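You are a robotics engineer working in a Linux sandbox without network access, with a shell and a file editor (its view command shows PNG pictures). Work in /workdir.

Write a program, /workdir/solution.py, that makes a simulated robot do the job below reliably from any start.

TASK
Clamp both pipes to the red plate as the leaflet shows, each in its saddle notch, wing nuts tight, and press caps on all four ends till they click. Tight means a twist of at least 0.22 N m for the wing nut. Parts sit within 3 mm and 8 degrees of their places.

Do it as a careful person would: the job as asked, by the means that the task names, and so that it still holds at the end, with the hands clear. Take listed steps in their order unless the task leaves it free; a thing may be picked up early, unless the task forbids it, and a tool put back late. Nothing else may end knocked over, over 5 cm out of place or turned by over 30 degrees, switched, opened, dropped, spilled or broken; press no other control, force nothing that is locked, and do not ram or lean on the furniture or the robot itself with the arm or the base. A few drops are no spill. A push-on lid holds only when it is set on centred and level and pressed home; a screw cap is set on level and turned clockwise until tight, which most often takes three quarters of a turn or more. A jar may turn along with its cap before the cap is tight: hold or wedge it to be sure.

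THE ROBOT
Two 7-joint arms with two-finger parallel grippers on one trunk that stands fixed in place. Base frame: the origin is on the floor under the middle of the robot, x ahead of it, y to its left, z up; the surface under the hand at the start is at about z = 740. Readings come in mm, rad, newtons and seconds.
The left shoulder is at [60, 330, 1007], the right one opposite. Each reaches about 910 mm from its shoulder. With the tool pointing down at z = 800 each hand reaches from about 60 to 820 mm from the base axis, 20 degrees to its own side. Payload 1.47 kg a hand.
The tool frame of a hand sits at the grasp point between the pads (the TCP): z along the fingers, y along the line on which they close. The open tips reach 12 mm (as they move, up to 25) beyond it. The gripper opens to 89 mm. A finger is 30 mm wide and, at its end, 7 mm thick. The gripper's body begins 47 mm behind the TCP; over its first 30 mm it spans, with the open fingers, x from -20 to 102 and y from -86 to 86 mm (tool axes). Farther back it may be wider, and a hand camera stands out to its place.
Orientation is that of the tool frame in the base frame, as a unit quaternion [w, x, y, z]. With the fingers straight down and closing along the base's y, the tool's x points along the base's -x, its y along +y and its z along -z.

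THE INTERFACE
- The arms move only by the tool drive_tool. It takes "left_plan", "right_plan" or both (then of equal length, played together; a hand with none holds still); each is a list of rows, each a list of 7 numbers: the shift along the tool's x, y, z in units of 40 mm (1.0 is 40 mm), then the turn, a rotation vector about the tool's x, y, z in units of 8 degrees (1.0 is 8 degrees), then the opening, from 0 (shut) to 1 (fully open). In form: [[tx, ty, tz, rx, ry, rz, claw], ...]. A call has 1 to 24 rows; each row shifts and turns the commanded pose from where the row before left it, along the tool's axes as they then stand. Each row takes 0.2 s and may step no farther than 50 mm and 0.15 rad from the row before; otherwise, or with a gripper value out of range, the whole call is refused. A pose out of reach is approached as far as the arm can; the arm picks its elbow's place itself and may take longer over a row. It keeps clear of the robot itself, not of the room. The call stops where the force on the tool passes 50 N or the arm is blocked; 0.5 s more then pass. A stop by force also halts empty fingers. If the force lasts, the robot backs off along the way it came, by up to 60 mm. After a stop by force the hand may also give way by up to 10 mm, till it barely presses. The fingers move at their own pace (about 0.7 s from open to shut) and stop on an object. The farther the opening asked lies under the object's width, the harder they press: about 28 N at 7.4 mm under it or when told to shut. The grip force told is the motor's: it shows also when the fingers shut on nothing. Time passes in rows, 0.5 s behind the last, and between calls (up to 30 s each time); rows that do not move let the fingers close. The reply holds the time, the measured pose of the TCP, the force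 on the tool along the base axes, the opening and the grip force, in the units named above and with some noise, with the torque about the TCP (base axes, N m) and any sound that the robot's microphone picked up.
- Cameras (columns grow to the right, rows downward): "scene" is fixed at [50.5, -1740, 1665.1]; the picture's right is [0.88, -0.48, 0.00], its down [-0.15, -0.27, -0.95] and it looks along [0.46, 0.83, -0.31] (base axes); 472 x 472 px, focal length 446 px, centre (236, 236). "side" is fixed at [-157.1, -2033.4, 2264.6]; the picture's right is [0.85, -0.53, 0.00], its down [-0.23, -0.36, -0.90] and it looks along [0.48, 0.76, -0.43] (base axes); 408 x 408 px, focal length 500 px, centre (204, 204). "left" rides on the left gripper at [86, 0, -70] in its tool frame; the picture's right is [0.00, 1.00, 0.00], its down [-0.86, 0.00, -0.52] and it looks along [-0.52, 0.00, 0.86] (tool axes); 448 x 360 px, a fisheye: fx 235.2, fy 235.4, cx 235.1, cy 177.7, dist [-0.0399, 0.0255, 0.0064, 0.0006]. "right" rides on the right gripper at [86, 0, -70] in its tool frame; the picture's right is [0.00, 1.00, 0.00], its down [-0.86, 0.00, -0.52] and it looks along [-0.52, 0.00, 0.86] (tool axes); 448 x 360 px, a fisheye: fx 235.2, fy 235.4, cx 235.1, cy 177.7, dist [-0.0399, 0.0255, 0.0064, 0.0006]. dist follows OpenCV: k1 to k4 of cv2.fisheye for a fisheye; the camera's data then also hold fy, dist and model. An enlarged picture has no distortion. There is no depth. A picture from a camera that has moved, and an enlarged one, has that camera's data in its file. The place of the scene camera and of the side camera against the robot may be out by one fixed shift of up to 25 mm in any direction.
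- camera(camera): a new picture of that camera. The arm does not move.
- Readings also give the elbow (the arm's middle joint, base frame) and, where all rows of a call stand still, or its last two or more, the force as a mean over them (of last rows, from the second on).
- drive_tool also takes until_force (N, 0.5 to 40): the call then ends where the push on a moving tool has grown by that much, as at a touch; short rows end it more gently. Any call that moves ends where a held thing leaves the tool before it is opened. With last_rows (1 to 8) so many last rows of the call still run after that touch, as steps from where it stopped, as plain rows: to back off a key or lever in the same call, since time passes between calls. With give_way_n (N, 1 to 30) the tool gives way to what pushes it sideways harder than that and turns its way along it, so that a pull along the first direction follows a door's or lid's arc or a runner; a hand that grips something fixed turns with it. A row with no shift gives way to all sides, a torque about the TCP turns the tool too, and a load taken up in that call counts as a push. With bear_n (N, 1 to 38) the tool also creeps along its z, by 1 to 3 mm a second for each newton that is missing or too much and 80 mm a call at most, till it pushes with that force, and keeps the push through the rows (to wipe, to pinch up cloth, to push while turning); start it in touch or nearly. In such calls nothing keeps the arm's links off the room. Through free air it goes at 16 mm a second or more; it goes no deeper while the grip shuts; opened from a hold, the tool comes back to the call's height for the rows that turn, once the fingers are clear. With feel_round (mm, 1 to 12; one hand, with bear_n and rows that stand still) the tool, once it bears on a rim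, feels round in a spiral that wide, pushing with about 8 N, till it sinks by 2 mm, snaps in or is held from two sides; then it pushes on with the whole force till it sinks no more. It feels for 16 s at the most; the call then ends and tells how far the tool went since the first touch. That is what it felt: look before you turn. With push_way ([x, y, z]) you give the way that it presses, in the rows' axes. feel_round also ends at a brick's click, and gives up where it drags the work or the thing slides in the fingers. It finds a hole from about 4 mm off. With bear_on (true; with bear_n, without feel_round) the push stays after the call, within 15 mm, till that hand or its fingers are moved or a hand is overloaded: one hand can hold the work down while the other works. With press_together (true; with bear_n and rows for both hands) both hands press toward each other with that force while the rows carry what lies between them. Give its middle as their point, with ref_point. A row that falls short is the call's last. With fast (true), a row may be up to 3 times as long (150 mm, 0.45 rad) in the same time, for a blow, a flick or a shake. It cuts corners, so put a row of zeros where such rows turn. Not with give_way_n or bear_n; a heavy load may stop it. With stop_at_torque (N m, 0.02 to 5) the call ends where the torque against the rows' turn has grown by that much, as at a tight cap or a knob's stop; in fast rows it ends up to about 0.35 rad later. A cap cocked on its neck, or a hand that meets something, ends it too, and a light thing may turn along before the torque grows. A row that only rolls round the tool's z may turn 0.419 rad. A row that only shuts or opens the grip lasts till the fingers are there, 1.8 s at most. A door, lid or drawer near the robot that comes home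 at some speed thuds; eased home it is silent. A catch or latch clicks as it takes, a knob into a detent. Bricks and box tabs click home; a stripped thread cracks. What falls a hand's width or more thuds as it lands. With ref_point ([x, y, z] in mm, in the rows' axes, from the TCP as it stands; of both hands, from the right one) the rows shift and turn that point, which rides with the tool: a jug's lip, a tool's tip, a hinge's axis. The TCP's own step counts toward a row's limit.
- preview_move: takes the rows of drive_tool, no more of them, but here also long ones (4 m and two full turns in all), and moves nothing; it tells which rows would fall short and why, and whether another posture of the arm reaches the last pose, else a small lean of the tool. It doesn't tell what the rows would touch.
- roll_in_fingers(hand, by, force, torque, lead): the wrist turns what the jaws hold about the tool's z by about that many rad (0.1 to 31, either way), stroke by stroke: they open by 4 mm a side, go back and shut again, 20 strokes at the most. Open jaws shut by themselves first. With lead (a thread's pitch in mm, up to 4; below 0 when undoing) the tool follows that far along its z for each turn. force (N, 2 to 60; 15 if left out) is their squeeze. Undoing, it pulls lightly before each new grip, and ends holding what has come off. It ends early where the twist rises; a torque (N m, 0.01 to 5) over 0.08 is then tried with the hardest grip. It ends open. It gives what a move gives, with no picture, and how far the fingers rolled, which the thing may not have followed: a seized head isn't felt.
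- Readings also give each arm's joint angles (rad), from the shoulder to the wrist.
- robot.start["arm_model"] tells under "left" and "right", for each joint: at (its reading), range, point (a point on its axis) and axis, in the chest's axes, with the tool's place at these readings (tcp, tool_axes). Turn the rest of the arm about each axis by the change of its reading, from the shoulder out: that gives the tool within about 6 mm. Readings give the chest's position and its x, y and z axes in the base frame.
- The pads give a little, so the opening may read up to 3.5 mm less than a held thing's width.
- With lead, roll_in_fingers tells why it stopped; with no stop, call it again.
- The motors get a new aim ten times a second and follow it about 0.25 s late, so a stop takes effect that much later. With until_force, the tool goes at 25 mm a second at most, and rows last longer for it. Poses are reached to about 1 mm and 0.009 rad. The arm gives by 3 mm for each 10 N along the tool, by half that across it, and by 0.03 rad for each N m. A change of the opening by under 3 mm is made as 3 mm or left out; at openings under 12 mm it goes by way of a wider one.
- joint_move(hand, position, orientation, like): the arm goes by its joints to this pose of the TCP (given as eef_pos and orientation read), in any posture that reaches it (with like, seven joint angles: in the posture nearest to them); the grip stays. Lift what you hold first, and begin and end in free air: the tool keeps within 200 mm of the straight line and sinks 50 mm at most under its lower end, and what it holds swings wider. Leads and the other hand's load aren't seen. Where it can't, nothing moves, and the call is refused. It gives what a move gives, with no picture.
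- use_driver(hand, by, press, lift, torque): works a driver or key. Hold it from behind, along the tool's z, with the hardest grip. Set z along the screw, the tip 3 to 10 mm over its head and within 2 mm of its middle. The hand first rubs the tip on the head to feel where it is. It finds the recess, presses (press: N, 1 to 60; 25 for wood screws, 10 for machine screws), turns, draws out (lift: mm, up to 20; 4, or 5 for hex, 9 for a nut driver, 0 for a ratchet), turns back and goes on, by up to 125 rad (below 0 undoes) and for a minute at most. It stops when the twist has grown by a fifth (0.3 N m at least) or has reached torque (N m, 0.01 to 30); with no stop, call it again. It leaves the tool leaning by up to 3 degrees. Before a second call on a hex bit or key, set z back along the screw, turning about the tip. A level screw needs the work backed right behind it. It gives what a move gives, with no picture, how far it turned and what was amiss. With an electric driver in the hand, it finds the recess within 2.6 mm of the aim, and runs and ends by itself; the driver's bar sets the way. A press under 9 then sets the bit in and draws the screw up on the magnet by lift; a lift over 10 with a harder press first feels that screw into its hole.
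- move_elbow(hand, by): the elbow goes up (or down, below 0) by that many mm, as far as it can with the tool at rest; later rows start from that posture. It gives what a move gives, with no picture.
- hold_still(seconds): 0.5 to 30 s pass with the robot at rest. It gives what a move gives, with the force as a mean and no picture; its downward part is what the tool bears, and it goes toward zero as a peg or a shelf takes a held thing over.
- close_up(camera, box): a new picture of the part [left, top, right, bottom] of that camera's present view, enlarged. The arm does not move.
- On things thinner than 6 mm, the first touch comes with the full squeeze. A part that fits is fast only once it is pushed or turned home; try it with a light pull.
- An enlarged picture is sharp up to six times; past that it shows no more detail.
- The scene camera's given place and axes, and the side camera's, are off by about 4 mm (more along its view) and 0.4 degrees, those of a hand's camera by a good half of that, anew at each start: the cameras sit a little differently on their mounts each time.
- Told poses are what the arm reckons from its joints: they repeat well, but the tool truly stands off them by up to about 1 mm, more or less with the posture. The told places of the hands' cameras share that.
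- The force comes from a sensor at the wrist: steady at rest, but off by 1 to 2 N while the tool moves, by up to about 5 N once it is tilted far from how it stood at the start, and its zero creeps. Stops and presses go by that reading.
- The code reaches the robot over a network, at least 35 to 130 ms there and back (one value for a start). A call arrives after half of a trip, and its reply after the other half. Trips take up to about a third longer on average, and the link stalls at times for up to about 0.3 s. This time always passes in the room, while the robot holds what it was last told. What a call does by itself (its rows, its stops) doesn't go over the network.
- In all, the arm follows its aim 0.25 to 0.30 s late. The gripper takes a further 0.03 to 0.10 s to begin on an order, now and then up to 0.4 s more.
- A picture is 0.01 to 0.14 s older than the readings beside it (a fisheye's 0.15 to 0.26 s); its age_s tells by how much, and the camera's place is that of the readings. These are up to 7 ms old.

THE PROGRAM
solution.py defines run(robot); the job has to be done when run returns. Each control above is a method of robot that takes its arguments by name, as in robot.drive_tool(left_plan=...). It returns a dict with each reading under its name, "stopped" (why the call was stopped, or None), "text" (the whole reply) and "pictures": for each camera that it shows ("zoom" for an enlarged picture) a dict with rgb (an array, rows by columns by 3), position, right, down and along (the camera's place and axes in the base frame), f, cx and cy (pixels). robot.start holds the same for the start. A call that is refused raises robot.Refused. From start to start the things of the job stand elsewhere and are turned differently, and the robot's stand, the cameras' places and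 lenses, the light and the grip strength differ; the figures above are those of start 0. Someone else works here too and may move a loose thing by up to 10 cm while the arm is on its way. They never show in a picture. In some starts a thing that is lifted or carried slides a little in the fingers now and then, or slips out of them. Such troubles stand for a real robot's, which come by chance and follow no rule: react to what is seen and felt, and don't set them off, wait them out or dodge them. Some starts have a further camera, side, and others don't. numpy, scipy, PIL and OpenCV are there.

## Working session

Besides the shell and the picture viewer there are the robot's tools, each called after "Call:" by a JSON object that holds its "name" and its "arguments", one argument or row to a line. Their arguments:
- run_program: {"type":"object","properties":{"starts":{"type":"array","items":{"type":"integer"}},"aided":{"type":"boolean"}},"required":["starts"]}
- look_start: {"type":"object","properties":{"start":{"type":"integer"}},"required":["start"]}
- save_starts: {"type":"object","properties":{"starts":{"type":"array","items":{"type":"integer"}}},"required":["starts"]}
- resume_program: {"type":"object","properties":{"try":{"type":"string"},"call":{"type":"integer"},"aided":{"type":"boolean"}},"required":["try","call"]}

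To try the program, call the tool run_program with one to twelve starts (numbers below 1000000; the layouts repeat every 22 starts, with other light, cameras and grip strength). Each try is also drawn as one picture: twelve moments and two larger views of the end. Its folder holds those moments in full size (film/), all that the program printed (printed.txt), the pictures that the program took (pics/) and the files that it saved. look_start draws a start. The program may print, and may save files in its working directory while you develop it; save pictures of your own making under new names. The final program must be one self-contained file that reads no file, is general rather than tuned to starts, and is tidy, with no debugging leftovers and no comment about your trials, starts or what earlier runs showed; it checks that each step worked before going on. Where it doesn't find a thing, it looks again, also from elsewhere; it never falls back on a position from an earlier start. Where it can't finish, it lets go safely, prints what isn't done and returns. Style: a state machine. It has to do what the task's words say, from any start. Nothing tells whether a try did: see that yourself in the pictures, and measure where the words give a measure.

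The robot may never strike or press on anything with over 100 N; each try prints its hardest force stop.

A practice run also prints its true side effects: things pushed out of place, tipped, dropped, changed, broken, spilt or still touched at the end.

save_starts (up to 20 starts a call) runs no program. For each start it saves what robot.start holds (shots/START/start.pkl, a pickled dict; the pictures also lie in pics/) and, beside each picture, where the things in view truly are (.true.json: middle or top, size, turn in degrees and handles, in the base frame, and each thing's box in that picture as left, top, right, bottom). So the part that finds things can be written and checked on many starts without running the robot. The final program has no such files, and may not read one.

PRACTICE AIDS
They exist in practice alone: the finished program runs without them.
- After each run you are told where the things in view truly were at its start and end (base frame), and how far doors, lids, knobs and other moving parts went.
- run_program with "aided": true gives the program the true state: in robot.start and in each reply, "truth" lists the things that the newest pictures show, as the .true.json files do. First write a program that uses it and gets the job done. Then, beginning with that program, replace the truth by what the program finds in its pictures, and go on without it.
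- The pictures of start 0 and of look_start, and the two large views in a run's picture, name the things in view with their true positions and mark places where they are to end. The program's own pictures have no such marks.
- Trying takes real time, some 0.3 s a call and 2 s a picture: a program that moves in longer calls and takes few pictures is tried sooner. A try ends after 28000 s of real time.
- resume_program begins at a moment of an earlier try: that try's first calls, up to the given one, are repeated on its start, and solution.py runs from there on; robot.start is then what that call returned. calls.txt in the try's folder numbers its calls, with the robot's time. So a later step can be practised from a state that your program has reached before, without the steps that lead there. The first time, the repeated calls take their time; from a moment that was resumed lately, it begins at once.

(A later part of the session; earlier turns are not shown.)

View /workdir/my/a.png

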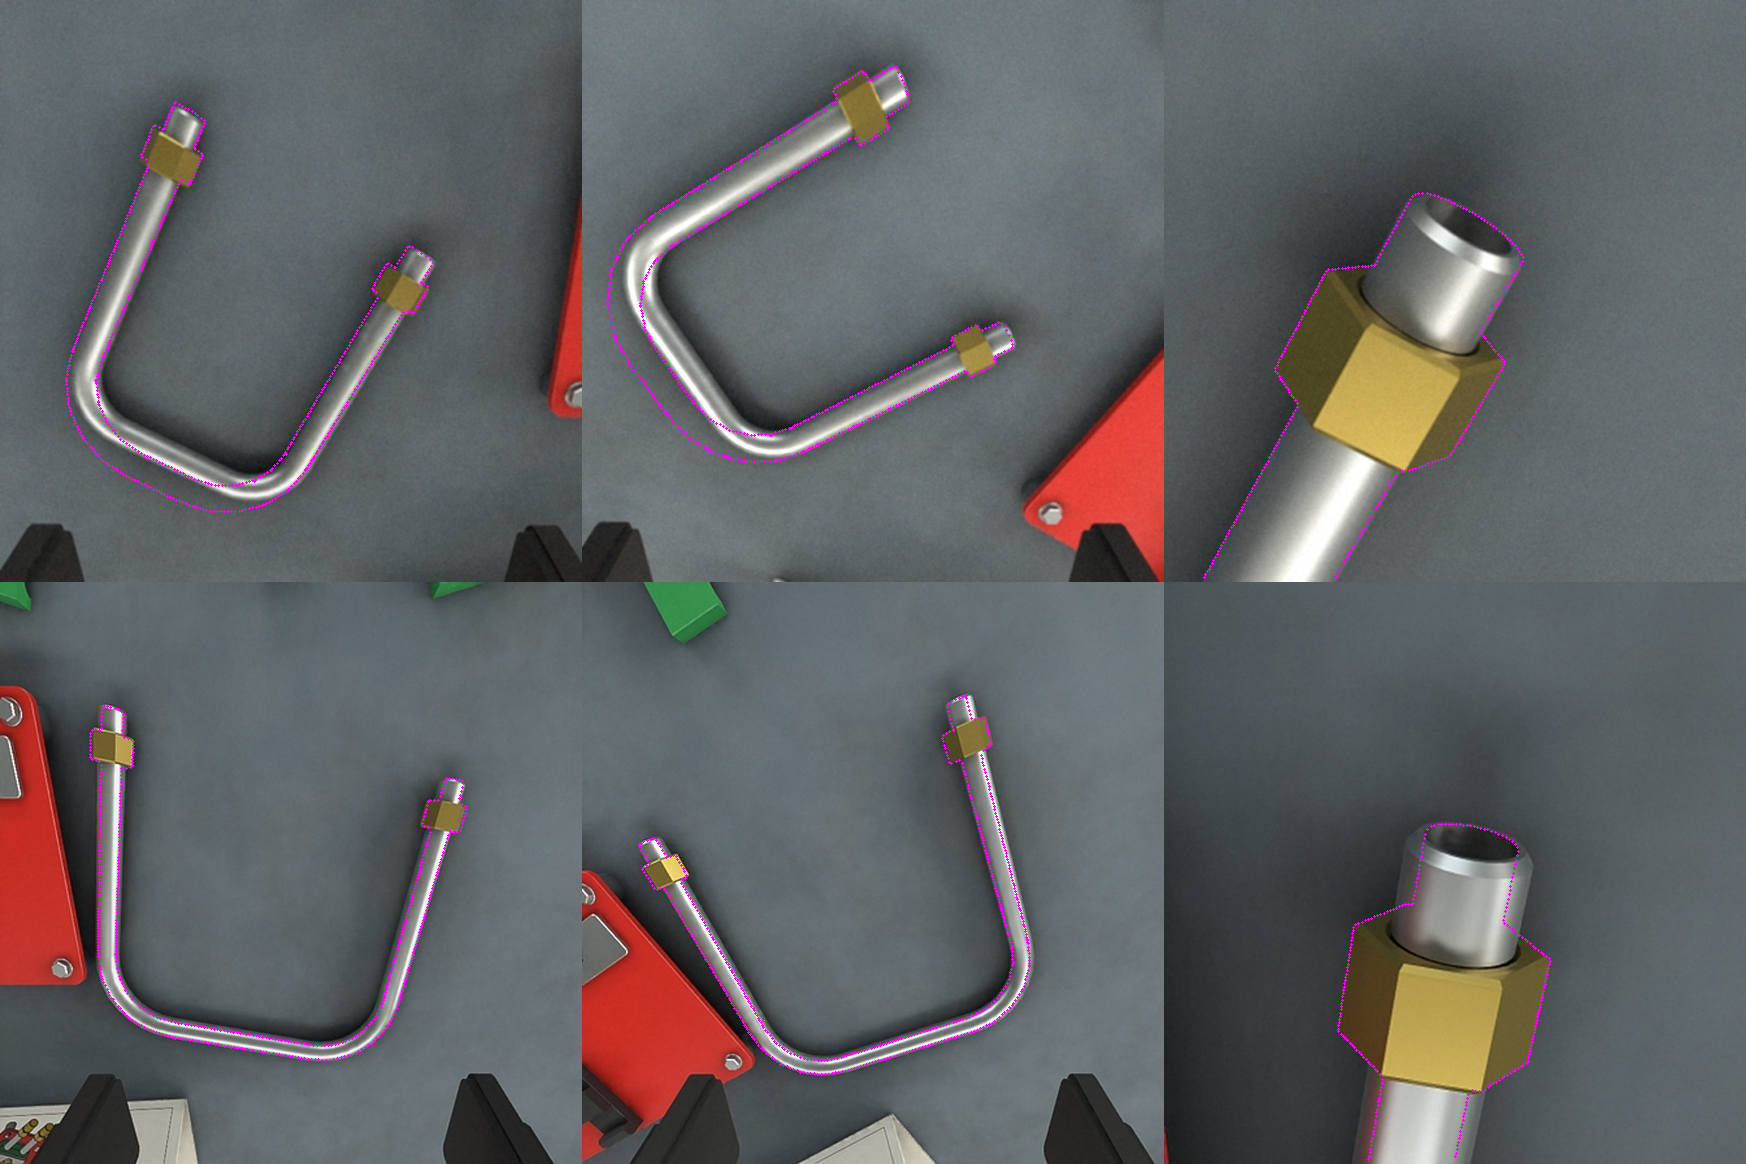

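```bash
cd /workdir; ls; ls my runs; cat my/lib.py
```

```text
my
pics
runs
shots
solution.py
start0
my:
a.png
b.png
c.png
cal0.npy
cal1.py
cal2.py
cal3.npy
cal3.py
cal4.npy
cal4.py
e1.py
e2.py
e3.py
e4.py
e5.py
fit.py
g1.py
g2.py
g3.py
g4.py
g5.py
geo.py
lib.py
mk.sh
mont.py

runs:
001_start0
003_start0
004_start0
005_start0
006_start0
007_start0
008_start0
008_start1
008_start5
import numpy as np, json, cv2, pickle
from scipy.spatial.transform import Rotation as Rot
np.set_printoptions(precision=2,suppress=True,linewidth=160)
def unit(v):
    v=np.asarray(v,float); return v/np.linalg.norm(v)
def Rz(a): return Rot.from_rotvec([0,0,a]).as_matrix()
def Ry(a): return Rot.from_rotvec([0,a,0]).as_matrix()
def Rx(a): return Rot.from_rotvec([a,0,0]).as_matrix()
DOWN=np.diag([-1.,1.,-1.])
D=np.radians
def down(yaw=0,pitch=0): return Rz(yaw)@Ry(-pitch)@DOWN   # pitch>0: fingers lean forward
def project(cam,P):
    P=np.atleast_2d(P)-np.asarray(cam['position'])
    x,y,z=P@np.asarray(cam['right']),P@np.asarray(cam['down']),P@np.asarray(cam['along'])
    if cam.get('model')=='fisheye':
        r=np.hypot(x,y)+1e-12; t=np.arctan2(r,z); k=cam['dist']
        td=t*(1+k[0]*t**2+k[1]*t**4+k[2]*t**6+k[3]*t**8)
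        return np.c_[cam['cx']+cam['f']*td*x/r,cam['cy']+cam['fy']*td*y/r]
    return np.c_[cam['cx']+cam['f']*x/z,cam['cy']+cam['f']*y/z]
def rays(cam,uv):
    uv=np.atleast_2d(np.asarray(uv,float))
    x=(uv[:,0]-cam['cx'])/cam['f'];y=(uv[:,1]-cam['cy'])/cam.get('fy',cam['f'])
    if cam.get('model')=='fisheye':
        td=np.hypot(x,y)+1e-12;t=td.copy();k=cam['dist']
        for _ in range(12): t=td/(1+k[0]*t**2+k[1]*t**4+k[2]*t**6+k[3]*t**8)
        d=np.c_[np.sin(t)*x/td,np.sin(t)*y/td,np.cos(t)]
    else:
        d=np.c_[x,y,np.ones_like(x)]; d/=np.linalg.norm(d,axis=1)[:,None]
    return d@np.array([cam['right'],cam['down'],cam['along']])
def onz(cam,uv,z):
    d=rays(cam,uv);c=np.asarray(cam['position']);return c+d*((z-c[2])/d[:,2])[:,None]
def tri(obs):
    A=np.zeros((3,3));b=np.zeros(3)
    for cam,uv in obs:
        d=rays(cam,uv)[0];M=np.eye(3)-np.outer(d,d);A+=M;b+=M@np.asarray(cam['position'])
    return np.linalg.solve(A,b)
class Bot:
    def __init__(s,robot):
        s.r=robot;s.s=robot.start;s.claw={h:min(1,robot.start[h+'_width']/88.9) for h in('left','right')};s.n=0
    def pose(s,h):
        q=s.s[h+'_orientation'];return np.array(s.s[h+'_eef_pos'],float),Rot.from_quat([q[1],q[2],q[3],q[0]]).as_matrix()
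    def rows(s,h,way,step=45,turn=0.14):
        p,R=s.pose(h);out=[]
        for (p1,R1) in way:
            p1=np.asarray(p1,float);rv=Rot.from_matrix(R.T@R1).as_rotvec()
            n=max(1,int(np.ceil(max(np.linalg.norm(p1-p)/step,np.linalg.norm(rv)/turn))))
            dR=Rot.from_rotvec(rv/n).as_matrix();dp=(p1-p)/n
            for i in range(n):
                out.append(list(R.T@dp/40)+list(rv/n/D(8))+[s.claw[h]]);R=R@dR
            p=p1
        return [[float(x) for x in r] for r in out]
    def drive(s,h,rows,**k):
        for i in range(0,len(rows),24):
            s.s=s.r.drive_tool(**{h+'_plan':rows[i:i+24]},**k)
            if s.s['stopped']: print('STOP',s.s['stopped']);break
        return s.s
    def go(s,h,p,R=None,w=None,step=45,**k):
        if R is None:R=s.pose(h)[1]
        if w is not None:s.claw[h]=w/88.9
        r=s.drive(h,s.rows(h,[(p,R)],step),**k)
        q,Q=s.pose(h)
        print(h,'go',np.asarray(p,float),'err',q-p,'rot',np.degrees(Rot.from_matrix(Q@R.T).as_rotvec()),'F',s.s[h+'_contact_force'],'w',s.s[h+'_width'])
        return r
    def grip(s,h,w):
        s.claw[h]=w/88.9;r=s.drive(h,[[0,0,0,0,0,0,s.claw[h]]]);print(h,'grip',w,r[h+'_width'],r[h+'_grasp_force'],r[h+'_contact_force']);return r
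    def cam(s,h):
        return s.r.camera(camera=h)['pictures'][h]
    def zoom(s,h,cam,P,mm):
        uv=project(cam,P)[0];d=np.linalg.norm(np.asarray(P)-cam['position']);a=cam['f']*mm/d/2
        H,W=cam['rgb'].shape[:2]
        box=[max(0,uv[0]-a),max(0,uv[1]-a),min(W,uv[0]+a),min(H,uv[1]+a)]
        return s.r.close_up(camera=h,box=[int(round(b)) for b in box])['pictures']['zoom']
    def view(s,h,P,R,dist=170,up=0.2):
        # camera sees P `up` rad above its axis
        c=np.array([86,0,-70.]);a=np.arctan2(0.52,0.86)-up;d=np.array([-np.sin(a),0,np.cos(a)])
        s.go(h,np.asarray(P)-R@(c+d*dist),R);return s.cam(h)
class Chain:
    def __init__(s,start,h):
        m=start['arm_model'][h];s.at=np.array(m['at']);s.rng=np.array(m['range']);o=np.array(start['chest position'])
        s.pt=np.array(m['point'])+o;s.ax=np.array([unit(a) for a in m['axis']]);s.tcp=np.array(m['tcp'])+o;s.R=np.array(m['tool_axes']).T
    def fk(s,q,jac=False):
        R=np.eye(3);t=np.zeros(3);A=[];P=[]
        Q=Rot.from_rotvec(s.ax*(q-s.at)[:,None]).as_matrix()
        for i in range(7):
            A.append(R@s.ax[i]);P.append(R@s.pt[i]+t)
            t=t+R@(s.pt[i]-Q[i]@s.pt[i]);R=R@Q[i]
        p=R@s.tcp+t
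        if jac:
            A=np.array(A);P=np.array(P);return p,R@s.R,np.r_[np.cross(A,p-P).T,A.T],P
        return p,R@s.R
    def ik(s,p,R,q0,n=60):
        q=np.array(q0,float)
        for i in range(n):
            a,B,J,_=s.fk(q,True);e=np.r_[(p-a)/200,Rot.from_matrix(R@B.T).as_rotvec()];J[:3]/=200
            if np.abs(e).max()<1e-4:break
            dq=J.T@np.linalg.solve(J@J.T+1e-3*np.eye(6),e);dq*=min(1,0.3/np.abs(dq).max())
            q=np.clip(q+dq,s.rng[:,0],s.rng[:,1])
        return q,np.abs(e).max()
```

```bash
cd /workdir; cat my/fit.py; cat my/geo.py; cat my/mont.py; cat my/e5.py
```

```text
import sys,pickle;sys.path.insert(0,'/workdir/my')
from lib import *
from mont import mont
from scipy.optimize import least_squares
from scipy import ndimage as ndi
def feat(cam,kind):
    a=cam['rgb'].astype(np.float32);r,g,b=a[...,0],a[...,1],a[...,2]
    f={'red':r-(g+b)/2,'green':g-(r+b)/2,'yellow':(r+g)/2-b,'dark':-(r+g+b)/3,'light':(r+g+b)/3,'darkr':-r}[kind]
    return cv2.GaussianBlur(f,(0,0),0.7)
def search(F,uv,n,reach,sign=1):
    # edge where F falls along n (sign=1), rises (-1) or either (0)
    t=np.arange(-reach-1.5,reach+1.51,0.5)
    pts=uv[:,None,:]+t[None,:,None]*n[:,None,:]
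    v=ndi.map_coordinates(F,[pts[...,1],pts[...,0]],order=1,cval=np.nan)
    g=(v[:,:-4]-v[:,4:]);g=g*sign if sign else np.abs(g);tt=t[2:-2]
    bad=np.isnan(g).any(1);g=np.nan_to_num(g)
    k=g[:,1:-1].argmax(1)+1;i=np.arange(len(k));a,b,c=g[i,k-1],g[i,k],g[i,k+1]
    d=tt[k]+0.5*np.clip(0.5*(a-c)/np.minimum(a-2*b+c,-1e-6),-1,1)
    return d,np.where(bad,0,b)
def adjust(cam,e):
    # e: shift (camera axes: right, down, along), rotvec (same axes)
    A=np.array([cam['right'],cam['down'],cam['along']]).T
    u,_,vt=np.linalg.svd(A);A=u@vt
    B=A@Rot.from_rotvec(e[3:6]).as_matrix()
    return dict(cam,position=np.asarray(cam['position'])+A@e[:3],right=B[:,0],down=B[:,1],along=B[:,2])
def rect(cx,cy,hx,hy,z,n,m=0.15):
    s=np.linspace(-1+m,1-m,n);o=np.ones(n)
    P=np.r_[np.c_[cx+hx*o,cy+hy*s],np.c_[cx-hx*o,cy+hy*s],np.c_[cx+hx*s,cy+hy*o],np.c_[cx+hx*s,cy-hy*o]]
    N=np.repeat([[1,0,0],[-1,0,0],[0,1,0],[0,-1,0.]],n,0)
    return np.c_[P,np.full(len(P),z)],N
def imnormal(cam,P,N,T):
    uv=project(cam,P);t=project(cam,P+0.1*T)-uv;t/=np.linalg.norm(t,axis=1)[:,None]+1e-12
    n=np.c_[t[:,1],-t[:,0]];s=np.sign(((project(cam,P+0.1*N)-uv)*n).sum(1));return uv,n*s[:,None]
import glob,os
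def load(path):
    c=json.load(open(path[:-4]+'.json'));c={k:(np.array(v) if isinstance(v,list) else v) for k,v in c.items()}
    c['rgb']=cv2.imread(path)[:,:,::-1].copy();return c
MOUNT_P=np.array([85.8,0,-69.9]);_a=np.arcsin(0.5172)
MOUNT_R=np.array([[0,1,0],[-np.cos(_a),0,-np.sin(_a)],[-np.sin(_a),0,np.cos(_a)]]).T
def tool_of(cam):
    A=np.array([cam['right'],cam['down'],cam['along']]).T;u,_,vt=np.linalg.svd(A);R=u@vt@MOUNT_R.T
    return np.asarray(cam['position'])-R@MOUNT_P,R
def intool(cam):
    return dict(cam,position=MOUNT_P,right=MOUNT_R[:,0],down=MOUNT_R[:,1],along=MOUNT_R[:,2])
def crop(cam,box,s,step=10):
    x0,y0,x1,y1=box;im=cv2.resize(cam['rgb'][y0:y1,x0:x1,::-1],None,fx=s,fy=s,interpolation=cv2.INTER_CUBIC)
    for x in range(-(-x0//step)*step,x1,step):
        X=int((x-x0+0.5)*s);cv2.line(im,(X,0),(X,8),(0,255,255),1)
        if x%(2*step)==0:cv2.putText(im,str(x),(X-12,20),0,0.35,(0,255,255),1)
    for y in range(-(-y0//step)*step,y1,step):
        Y=int((y-y0+0.5)*s);cv2.line(im,(0,Y),(8,Y),(0,255,255),1)
        if y%(2*step)==0:cv2.putText(im,str(y),(10,Y+4),0,0.35,(0,255,255),1)
    return im
def outline(cam,solids,gap=4.0):
    """samples (solid index, vertex a, vertex b, t), uv, normal on the silhouette of a union of convex solids"""
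    H,W=cam['rgb'].shape[:2];mask=np.zeros((H,W),np.uint8);A=[];B=[];T=[];Nn=[];off=0
    for V in solids:
        uv=project(cam,V);h=cv2.convexHull(uv.astype(np.float32),returnPoints=False,clockwise=False)[:,0]
        cv2.fillConvexPoly(mask,np.round(uv[h]*16).astype(np.int32),1,shift=4)
        cen=uv[h].mean(0)
        for a,b in zip(h,np.roll(h,-1)):
            d=uv[b]-uv[a];L=np.hypot(*d)
            if L<1.0: continue
            n=np.array([d[1],-d[0]])/L
            if n@(uv[a]-cen)<0:n=-n
            k=max(1,int(L/gap));t=(np.arange(k)+0.5)/k
            A+=[a+off]*k;B+=[b+off]*k;T+=list(t);Nn+=[n]*k
        off+=len(V)
    A,B,T,Nn=map(np.array,(A,B,T,Nn));V=np.vstack(solids);uv=project(cam,V[A]*(1-T)[:,None]+V[B]*T[:,None])
    o=np.round(uv+2*Nn).astype(int);ok=(o[:,0]>2)&(o[:,0]<W-3)&(o[:,1]>2)&(o[:,1]<H-3)
    ok[ok]=mask[o[ok,1],o[ok,0]]==0
    return A[ok],B[ok],T[ok],uv[ok],Nn[ok]
def fit_sil(x0,model,cams,kind,reaches=(10,6,3,2,2),thr=8,free=None,scale=None,sign=1,prior=None):
    """model(x,i)-> list of solids ; cams(x,i)"""
    x=np.array(x0,float);free=np.arange(len(x)) if free is None else np.array(free)
    F=[feat(c,kind) for c in cams]
    for reach in reaches:
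        obs=[]
        for i,c in enumerate(cams):
            A,B,T,uv,n=outline(c,model(x,i));d,g=search(F[i],uv,n,reach,sign);ok=g>thr
            obs.append((A[ok],B[ok],T[ok][:,None],(uv+n*d[:,None])[ok],n[ok]))
        def res(y):
            z=x.copy();z[free]=y;o=[]
            for i,(A,B,T,m,n) in enumerate(obs):
                V=np.vstack(model(z,i));o.append(((project(cams[i],V[A]*(1-T)+V[B]*T)-m)*n).sum(1))
            if prior is not None:o.append(prior(z))
            return np.concatenate(o)
        r=least_squares(res,x[free],loss='cauchy',f_scale=max(0.5,reach/4),x_scale='jac',max_nfev=25);x[free]=r.x
    return x,np.median(np.abs(r.fun))
def draw(cam,solids,s=2):
    im=cv2.resize(cam['rgb'][:,:,::-1],None,fx=s,fy=s,interpolation=cv2.INTER_CUBIC)
    _,_,_,uv,n=outline(cam,solids,2.5)
    for p in uv: cv2.circle(im,tuple(np.round((p+0.5)*s-0.5).astype(int)),1,(255,0,255),-1)
    return im
def box(x0,x1,y0,y1,z0,z1): return np.array([[x,y,z] for x in(x0,x1) for y in(y0,y1) for z in(z0,z1)],float)
def ortho(cam,z,x0,x1,y0,y1,s):
    X,Y=np.meshgrid(np.arange(x0,x1,s),np.arange(y0,y1,s),indexing='ij')
    uv=project(cam,np.c_[X.ravel(),Y.ravel(),np.full(X.size,z)]).astype(np.float32).reshape(*X.shape,2)
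    return cv2.remap(cam['rgb'],uv[...,0],uv[...,1],cv2.INTER_CUBIC)
from fit import *
X=np.load('/workdir/my/cal4.npy');NG=13
def cal(cam,h,k0=0):
    k=2*k0+(h=='left');return adjust(dict(cam,cx=cam['cx']-0.3,cy=cam['cy']-0.4),X[NG+10*k+4:NG+10*k+10])
vr=[cal(x[1],'right') for x in pickle.load(open('/workdir/runs/005_start0/views_r.pkl','rb'))]
vl=[cal(x[1],'left') for x in pickle.load(open('/workdir/runs/005_start0/views_l.pkl','rb'))]
def r4(n,h): return cal(load(f'/workdir/runs/004_start0/pics/{n:03d}_zoom.png'),h)
def place(so,x,R=None):
    R=Rz(x[3]) if R is None else R;return [v@R.T+x[:3] for v in so]
import sys,cv2,numpy as np
def mont(files,cols,out,scale=1.0,labels=None):
    ims=[cv2.imread(f) if isinstance(f,str) else f for f in files]
    ims=[cv2.resize(i,None,fx=scale,fy=scale,interpolation=cv2.INTER_CUBIC if scale>1 else cv2.INTER_AREA) for i in ims]
    h=max(i.shape[0] for i in ims);w=max(i.shape[1] for i in ims)
    rows=(len(ims)+cols-1)//cols
    M=np.zeros((rows*h,cols*w,3),np.uint8)
    for k,i in enumerate(ims):
        r,c=divmod(k,cols);M[r*h:r*h+i.shape[0],c*w:c*w+i.shape[1]]=i
        if labels: cv2.putText(M,str(labels[k]),(c*w+4,r*h+16),0,0.55,(0,255,255),2)
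    cv2.imwrite(out,M)
if __name__=='__main__':
    out=sys.argv[1];cols=int(sys.argv[2]);scale=float(sys.argv[3]);fs=sys.argv[4:]
    mont(fs,cols,out,scale,[f.split('/')[-1][:-4] if 'shots' not in f else f.split('/')[1]+f.split('_')[-1][:-4] for f in fs])
def run(robot):
    b=Bot(robot);out=[]
    C={h:Chain(robot.start,h) for h in('left','right')}
    def rec(name,h,z): out.append((name,h,z,None,{k:v for k,v in b.s.items() if k not in('pictures','text')}))
    def home(h,sg):
        R=down(D(sg*180));p=np.array([430,sg*330,980.])
        q,e=C[h].ik(p,R,[0,0,0,1.9,0,1.2,0]);quat=Rot.from_matrix(R).as_quat()
        b.s=robot.joint_move(hand=h,position=p.tolist(),orientation=[quat[3],*quat[:3]],like=q.tolist())
    home('right',-1);home('left',1)
    for h,sg in (('right',-1),('left',1)):
        for p,yaw,pi in (((600,0,950),180,0),((520,0,950),180,0),((600,80,950),180,0),((600,-80,950),180,0),((600,0,1050),180,0),((580,0,900),180,0),((600,0,950),270,0),((600,0,950),180,0),((600,0,950),90,0),((600,0,950),0,0),((520,0,920),0,20),((600,0,950),90,0),((600,0,950),180,0)):
            b.go(h,p,down(D(sg*yaw),D(pi)));b.s=robot.hold_still(seconds=0.5)
            c=b.cam(h);rec('fish',h,c);rec('plate',h,b.zoom(h,c,[605,0,765],300))
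            if pi or (yaw==180 and p==(580,0,900)):
                for y in (85,-85):rec('pad',h,b.zoom(h,c,[560,y,775],100))
        b.go(h,[620,sg*520,900],down(D(sg*180)))
        for w in (88.9,75,60,45,30,15,0):
            b.grip(h,w); b.s=robot.hold_still(seconds=0.5)
            a=int(25+w*1.1)
            rec('fing',h,robot.close_up(camera=h,box=[235-a,190,235+a,310] if a>60 else [175,190,295,310])['pictures']['zoom'])
        b.grip(h,88.9);home(h,sg)
    pickle.dump(out,open('cal.pkl','wb'))
```

```bash
cd /workdir; cat my/cal4.py; for i in 1 2 3 4 5; do echo "--- g$i"; cat my/g$i.py; done; ls runs/004_start0/pics runs/005_start0/pics runs/006_start0/pics runs/007_start0/pics | grep -v json | tr '\n' ' '
```

```text
from fit import *
from scipy.sparse import lil_matrix
from scipy.optimize._numdiff import approx_derivative,group_columns
S=[0,1,5];V=[];W=[]
for k,s in enumerate(S):
    v=pickle.load(open(f'/workdir/runs/008_start{s}/cal.pkl','rb'))
    for j,h in enumerate(('right','left')):
        V+=[(2*k+j,x[2]) for x in v if x[0] in('plate','pad') and x[1]==h]
        W+=[(2*k+j,intool(x[2]),x[4][h+'_width']) for x in v if x[0]=='fing' and x[1]==h and x[4][h+'_width']>5]
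x=np.load('cal3.npy');NG=13;NF=len(x)
# finger: hx, pad t, total t, tip, pad hx, pad back, block hx, block t, block back, x off, y off
x=np.r_[x,15.5,1.7,7,24,14,0.2,8.6,13.7,10,0,0]
def fingers(g,w):
    tip=g[3]-55+np.sqrt(55**2-(w/2-8.985)**2);o=[]
    for s in(1,-1):
        for b in (box(-g[0],g[0],w/2+g[1],w/2+g[2],tip-37,tip),box(-g[4],g[4],w/2,w/2+g[1],tip-36,tip-g[5]),box(-g[6],g[6],w/2+g[1],w/2+g[7],tip-37,tip-g[8])):
            o.append(b*[1,s,1]+[g[9],g[10],0])
    return o
exec(open('cal3.py').read().split('x=np.array(x0,float)')[1].split('F=[feat')[0])
def getf(x,i):
    k,cam,w=W[i];p=x[NG+10*k:NG+10*k+10];cam=adjust(dict(cam,cx=cam['cx']+x[11],cy=cam['cy']+x[12]),p[4:]);return cam,fingers(x[NF:],w)
F=[feat(a[1],'red') for a in V];G=[feat(a[1],'dark') for a in W]
for it,reach in enumerate((6,4,3,2,2)):
    obs=[];ob2=[]
    for i in range(len(V)):
        cam,(P,N,Sg)=get(x,i);uv,n=imnormal(cam,P,N,np.cross(N,[0,0,1]))
        d,g=search(F[i],uv,n*Sg[:,None],3*max(1,cam['f']/500));ok=g>20;obs.append((uv+n*(Sg*d)[:,None],n,ok))
    for i in range(len(W)):
        cam,so=getf(x,i);A,B,T,uv,n=outline(cam,so,5);d,g=search(G[i],uv,n,reach*2);Vv=np.vstack(so);P=Vv[A]*(1-T[:,None])+Vv[B]*T[:,None]
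        ok=(g>10)&(P[:,2]>Vv[:,2].max()-27);ob2.append((A[ok],B[ok],T[ok][:,None],(uv+n*d[:,None])[ok],n[ok]))
    def res(x):
        o=[]
        for i,(m,n,ok) in enumerate(obs):
            cam,(P,_,_)=get(x,i);o.append(((project(cam,P)-m)*n).sum(1)[ok]*min(1,400/cam['f'])*0.5)
        for i,(A,B,T,m,n) in enumerate(ob2):
            cam,so=getf(x,i);Vv=np.vstack(so);o.append(((project(cam,Vv[A]*(1-T)+Vv[B]*T)-m)*n).sum(1))
        return np.concatenate(o)
    sp=lil_matrix((sum(o[2].sum() for o in obs)+sum(len(o[0]) for o in ob2),len(x)));a=0
    for i,o in enumerate(obs):
        n=o[2].sum();sp[a:a+n,:NG]=1;k=V[i][0];sp[a:a+n,NG+10*k:NG+10*k+10]=1;a+=n
    a0=a
    for i,o in enumerate(ob2):
        n=len(o[0]);sp[a:a+n,11:NG]=1;sp[a:a+n,NF:]=1;k=W[i][0];sp[a:a+n,NG+10*k:NG+10*k+10]=1;a+=n
    gr=group_columns(sp)
    r=least_squares(res,x,jac=lambda x:approx_derivative(res,x,method='2-point',abs_step=1e-5,sparsity=(sp,gr)).toarray(),loss='soft_l1',f_scale=0.4,x_scale='jac',max_nfev=10);x=r.x
    print('med',np.median(np.abs(r.fun[:a0])),np.median(np.abs(r.fun[a0:])),x[:NG],x[NF:])
for k in range(6):
    p=x[NG+10*k:NG+10*k+10];print(S[k//2],p[:3],np.degrees(p[3]).round(2),p[4:7],np.degrees(p[7:]))
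np.save('cal4.npy',x)
mont([draw(*getf(x,i),1) for i in (6,8,10,11,12,14,16,17,24,26,28,29)],4,'a.png')
--- g1
from geo import *
def saddle(L,W,H,r,g,zc):
    a0=np.arcsin(np.clip((zc-H)/r,-1,1));ys=[(-L/2,H)]
    for c in(-g,g):
        for a in np.linspace(a0,np.pi-a0,9): ys.append((c-r*np.cos(a),zc-r*np.sin(a)))
    ys.append((L/2,H))
    return [np.array([[x,y,z] for x in(-W/2,W/2) for y,z in((a[0],0),(b[0],0),a,b)]) for a,b in zip(ys,ys[1:])]
low=[vl[3],vl[4],vl[5],vl[6],r4(42,'left')];up=[vl[7],vl[8],vl[9],vl[10]]
print(tri([(vl[3],(234,242)),(vl[4],(231,255)),(vl[5],(238,249)),(vl[6],(227,244))]),tri([(vl[7],(224,230)),(vl[8],(223,250)),(vl[9],(221,258)),(vl[10],(228,254))]))
def model(x,i):
    s=saddle(*x[8:])
    if i<5: return place(s,x[:4])
    return place([v*[1,1,-1]+[0,0,x[10]] for v in s],x[4:8])
x=[446,390,740,D(13),427,285,740,D(-96),68,28,15,7.3,20,15.5]
x,e=fit_sil(x,model,low+up,'green',(25,15,8,4,3,2));print(x,e)
mont([draw(c,model(x,i),1) for i,c in enumerate(low+up)],5,'a.png',0.8)
print(tri([(vl[3],(234-21,242))]+[(vl[4],(231-21,255))]))
for c,uv in((vl[3],[(213,242),(256,242)]),(vl[7],[(202,230),(245,230)])): print(np.linalg.norm(np.diff(onz(c,uv,x[2]+x[10]),axis=0)))
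--- g2
from geo import *
n1=[vl[11],vl[12],vl[13],vl[14],r4(23,'right')]
base=tri([(vl[12],(248,197)),(vl[14],(162,223)),(vl[13],(202,212))]);print(base)
def cone(r0,r1,z0,z1,n=24):
    a=np.arange(n)*2*np.pi/n;return np.r_[np.c_[r0*np.cos(a),r0*np.sin(a),np.full(n,z0)],np.c_[r1*np.cos(a),r1*np.sin(a),np.full(n,z1)]]
def nut(g):
    w=np.reshape(g[4:],(-1,2));w=np.r_[w,[[g[1]-0.5,g[2]]]]
    return [cone(g[0],g[1],0,g[2])]+[np.array([[x,s*y,z] for x in(-g[3]/2,g[3]/2) for y,z in w]) for s in(1,-1)]
def RR(x): return Rz(x[3])@Ry(np.pi/2+x[4])@Rz(x[5])
def model(x,i):
    return place(nut(x[6:]),x[:3]+(0 if i<4 else np.array([-0.7,0.4,-0.3])),RR(x))
tips=tri([(vl[12],(162,282)),(vl[14],(347,192))]);print(tips)
c=n1[4];print(onz(c,[(119,187),(132,164),(162,151),(224,157),(238,168),(132,210),(160,215),(204,209),(261,345),(241,332)],745))
x=np.r_[base,D(-50),D(5),0, 8,6.5,10.5,4.5, 7.5,2.5,10.3,3.2,17.8,10.6,19.2,15.5,17.6,19.3,14,20,10.5,17]
x0=x.copy()
x,e=fit_sil(x,model,n1,'yellow',(20,12,8,5),free=range(6));print(x,e)
x,e=fit_sil(x,model,n1,'yellow',(10,8,6,4,3,2),prior=lambda z:(z-x0)[6:]*0.5);print(x[:3],np.degrees(x[3:6]),x[6:],e)
mont([draw(c,model(x,i),1) for i,c in enumerate(n1)],5,'a.png',0.8)
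--- g3
from geo import *
def cone(r0,r1,z0,z1,n=24):
    a=np.arange(n)*2*np.pi/n;return np.r_[np.c_[r0*np.cos(a),r0*np.sin(a),np.full(n,z0)],np.c_[r1*np.cos(a),r1*np.sin(a),np.full(n,z1)]]
# caps
cs=[vr[25],vr[26],vr[27],r4(30,'right')]
print(tri([(cs[0],(114,222)),(cs[1],(125,204)),(cs[3],(135,192))]),tri([(cs[0],(326,232)),(cs[1],(333,245)),(cs[3],(306,201))]))
def model(x,i): return [cone(x[7],x[7],0,x[8])@(Rz(x[6])@Ry(np.pi/2)).T+x[k:k+3] for k in(0,3)]
x=np.r_[tri([(cs[0],(114,222)),(cs[1],(125,204)),(cs[3],(135,192))]),tri([(cs[0],(326,232)),(cs[1],(333,245)),(cs[3],(306,201))]),D(-3),10,22]
def feat2(cam,kind,_f=feat):
    if kind=='cap':
        a=cam['rgb'].astype(np.float32);return cv2.GaussianBlur(a[...,1]-a[...,2],(0,0),0.7)
    return _f(cam,kind)
import fit;fit.feat=feat2
x,e=fit_sil(x,model,cs,'cap',(15,10,6,3,2));print('cap',x,e)
ims=[draw(c,model(x,i),1) for i,c in enumerate(cs)]
# cover
cs=[vr[22],vr[23],vr[24],r4(27,'right')]
h1=tri([(cs[0],(128,240)),(cs[1],(135,228)),(cs[3],(132,242))]);h2=tri([(cs[0],(277,243)),(cs[1],(271,264)),(cs[3],(280,251))]);print('cover holes',h1,h2)
c=cs[3];print(onz(c,[(82,130),(183,134),(178,337),(92,332),(118,242),(147,242)],h1[2]))
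c=cs[0];print('edge',onz(c,[(120,183)],h1[2]));P=onz(c,[(120,183)],h1[2])[0];print(project(c,[P-[0,0,k] for k in (2,3,4,5)]))
print('rack',tri([(cs[0],(346,155)),(cs[1],(360,195))]),tri([(cs[0],(346,140)),(cs[1],(360,182))]))
# stud
tipv=[(vr[20],(235,353)),(vr[2],(234,266)),(vr[6],(236,266)),(vr[18],(210,272))];print('stud tip',tri(tipv))
c=vr[20];print(project(c,[[559.3,-83.7,z] for z in (769.7,795,800,805,810,815,820)]),project(c,[[559.3,-83.7+y,800] for y in (-4,4)]))
ims+=[crop(vr[20],(160,150,310,380),2),crop(vr[22],(60,130,360,320),1.5)]
mont(ims,3,'b.png')
mont([crop(vr[21],(20,70,448,350),3),crop(vr[3],(130,0,340,420),2)],2,'c.png')
--- g4
from geo import *
P0=np.array([606.45,1.27,766.85])
c=vr[21]
print(onz(c,[(365,84),(43,203),(427,164)],P0[2])-P0)
y=onz(c,[(365,84),(43,203)],P0[2])[:,1].mean()
uv=[(367,125),(371,153),(359,170),(334,178),(322,169),(321,145),(239,172),(239,197),(228,213),(155,237),(145,228),(146,204),(75,229),(74,252),(63,267),(44,273),(36,264)]
d=rays(c,uv);print(c['position']+d*((y-c['position'][1])/d[:,1])[:,None]-P0)
ims=[]
for c,b in ((vr[28],(520,770,-380,-160)),(vr[29],(520,770,-380,-160)),(vl[0],(510,800,120,420)),(vl[1],(510,800,120,420))):
    o=ortho(c,750.5,*b,0.4)[:,:,::-1].copy()
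    for k in range(0,800,50):cv2.line(o,(k,0),(k,8),(0,255,255));cv2.line(o,(0,k),(8,k),(0,255,255))
    ims.append(o)
mont(ims,2,'a.png')
--- g5
from geo import *
def prism(r,x0,x1,n,ph=0):
    a=np.arange(n)*2*np.pi/n+ph;return np.array([[x,r*np.cos(b),r*np.sin(b)] for x in(x0,x1) for b in a])
# pipe frame: origin between the hex middles, x toward the bend
def hexes(h,r,l): return [prism(r,-l/2,l/2,6)+[0,s*h,0] for s in(1,-1)]
def tube(h,L,rb,r,tip):
    path=[(-tip,-h,0),(L-rb,-h,0)]
    for a in np.linspace(0,np.pi/2,6)[1:]: path.append((L-rb+rb*np.sin(a),-h+rb-rb*np.cos(a),a))
    path+=[(x,-y,np.pi-a) for x,y,a in path[::-1]]
    b=np.arange(16)*np.pi/8
    rings=[np.c_[x-r*np.cos(b)*np.sin(a),y+r*np.cos(b)*np.cos(a),r*np.sin(b)] for x,y,a in path]
    return [np.r_[a,b] for a,b in zip(rings,rings[1:])]
ims=[]
for cams,A,B,L,rb in (([vr[28],vr[29],vr[30],r4(33,'right')],(520+126*.4,-380+127*.4),(520+280*.4,-380+416*.4),172,25),([vl[0],vl[1],vl[2],r4(45,'left')],(510+90*.4,120+130*.4),(510+190*.4,120+647*.4),195,40)):
    A=np.array(A);B=np.array(B);d=B-A;x=np.r_[(A+B)/2,752,np.arctan2(d[1],d[0])-np.pi/2,np.hypot(*d)/2,13,17]
    model=lambda x,i:place(hexes(*x[4:]),x)
    x,e=fit_sil(x,model,cams,'yellow',(12,8,5,3,2));print('hex',x,e)
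    hx=x.copy()
    def m2(y,i): return place(tube(hx[4],*y[:4]),hx,Rz(hx[3]+y[5])@Ry(y[4]))
    y0=np.array([L,rb,8,22,0.015,0]);y,e=fit_sil(y0,m2,cams,'light',(10,6,4,3,2),sign=0,thr=5,prior=lambda z:(z-y0)*[0,0,1,0,300,300]);print('tube',y,e)
    ims+=[draw(cams[i],m2(y,i)+model(x,i),1.3) for i in (0,1,3)]
mont(ims,3,'a.png')
runs/004_start0/pics: 000_left.png 000_right.png 000_scene.png 000_side.png 003_right.png 004_zoom.png 005_zoom.png 006_zoom.png 007_zoom.png 008_zoom.png 009_zoom.png 010_zoom.png 013_right.png 014_zoom.png 015_zoom.png 016_zoom.png 017_zoom.png 019_right.png 020_zoom.png 022_right.png 023_zoom.png 026_right.png 027_zoom.png 029_right.png 030_zoom.png 032_right.png 033_zoom.png 037_left.png 038_zoom.png 041_left.png 042_zoom.png 044_left.png 045_zoom.png  runs/005_start0/pics: 000_left.png 000_right.png 000_scene.png 000_side.png 003_right.png 004_zoom.png 005_zoom.png 006_zoom.png 007_zoom.png 010_right.png 011_zoom.png 012_zoom.png 013_zoom.png 014_zoom.png 016_right.png 017_zoom.png 018_zoom.png 019_zoom.png 020_zoom.png 022_right.png 023_zoom.png 024_zoom.png 025_zoom.png 026_zoom.png 031_right.png 032_zoom.png 033_zoom.png 034_zoom.png 035_zoom.png 039_right.png 040_zoom.png 042_right.png 043_zoom.png 047_right.png 048_zoom.png 050_right.png 051_zoom.png 053_right.png 054_zoom.png 060_right.png 061_zoom.png 063_right.png 064_zoom.png 066_right.png 067_zoom.png 073_right.png 074_zoom.png 076_right.png 077_zoom.png 079_right.png 080_zoom.png 085_left.png 086_zoom.png 088_left.png 089_zoom.png 092_left.png 093_zoom.png 097_left.png 098_zoom.png 101_left.png 102_zoom.png 104_left.png 105_zoom.png 108_left.png 109_zoom.png 114_left.png 115_zoom.png 117_left.png 118_zoom.png 121_left.png 122_zoom.png 124_left.png 125_zoom.png 130_left.png 131_zoom.png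 133_left.png 134_zoom.png 136_left.png 137_zoom.png 140_left.png 141_zoom.png  runs/006_start0/pics: 000_left.png 000_right.png 000_scene.png 000_side.png 004_right.png 005_zoom.png 009_right.png 010_zoom.png 014_right.png 015_zoom.png 018_right.png 019_zoom.png 023_right.png 024_zoom.png 027_right.png 028_zoom.png 032_right.png 033_zoom.png 036_right.png 037_zoom.png 041_right.png 042_zoom.png 045_right.png 046_zoom.png 050_right.png 051_zoom.png 055_right.png 056_zoom.png 060_zoom.png 064_zoom.png 067_zoom.png 070_zoom.png 091_left.png 092_zoom.png 096_left.png 097_zoom.png 100_left.png 101_zoom.png 105_left.png 106_zoom.png 109_left.png 110_zoom.png 114_left.png 115_zoom.png 118_left.png 119_zoom.png 123_left.png 124_zoom.png 127_left.png 128_zoom.png 132_left.png 133_zoom.png 136_left.png 138_zoom.png 141_left.png 142_zoom.png 147_zoom.png 150_zoom.png 153_zoom.png 157_zoom.png  runs/007_start0/pics: 000_left.png 000_right.png 000_scene.png 000_side.png 002_right.png 005_left.png 007_right.png 010_right.png 012_right.png 015_right.png 017_right.png 019_right.png 022_right.png 024_right.png 027_right.png 029_right.png 031_right.png 034_right.png 036_right.png 039_right.png 041_right.png 044_right.png 046_right.png 049_right.png 051_right.png 053_right.png 056_right.png 058_right.png 060_right.png 062_right.png 065_left.png 067_left.png 070_left.png 072_left.png 075_left.png 077_left.png 079_left.png 082_left.png 084_left.png 087_left.png 089_left.png 091_left.png 094_left.png 096_left.png 099_left.png 101_left.png 104_left.png 106_left.png 109_left.png 111_left.png 113_left.png 115_left.png 117_left.png 119_left.png 
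```

```bash
cd /workdir; python3 my/mont.py my/a.png 2 1.6 start0/pics/000_scene.png start0/pics/000_side.png start0/pics/000_left.png start0/pics/000_right.png
```

```text
(no output)
```

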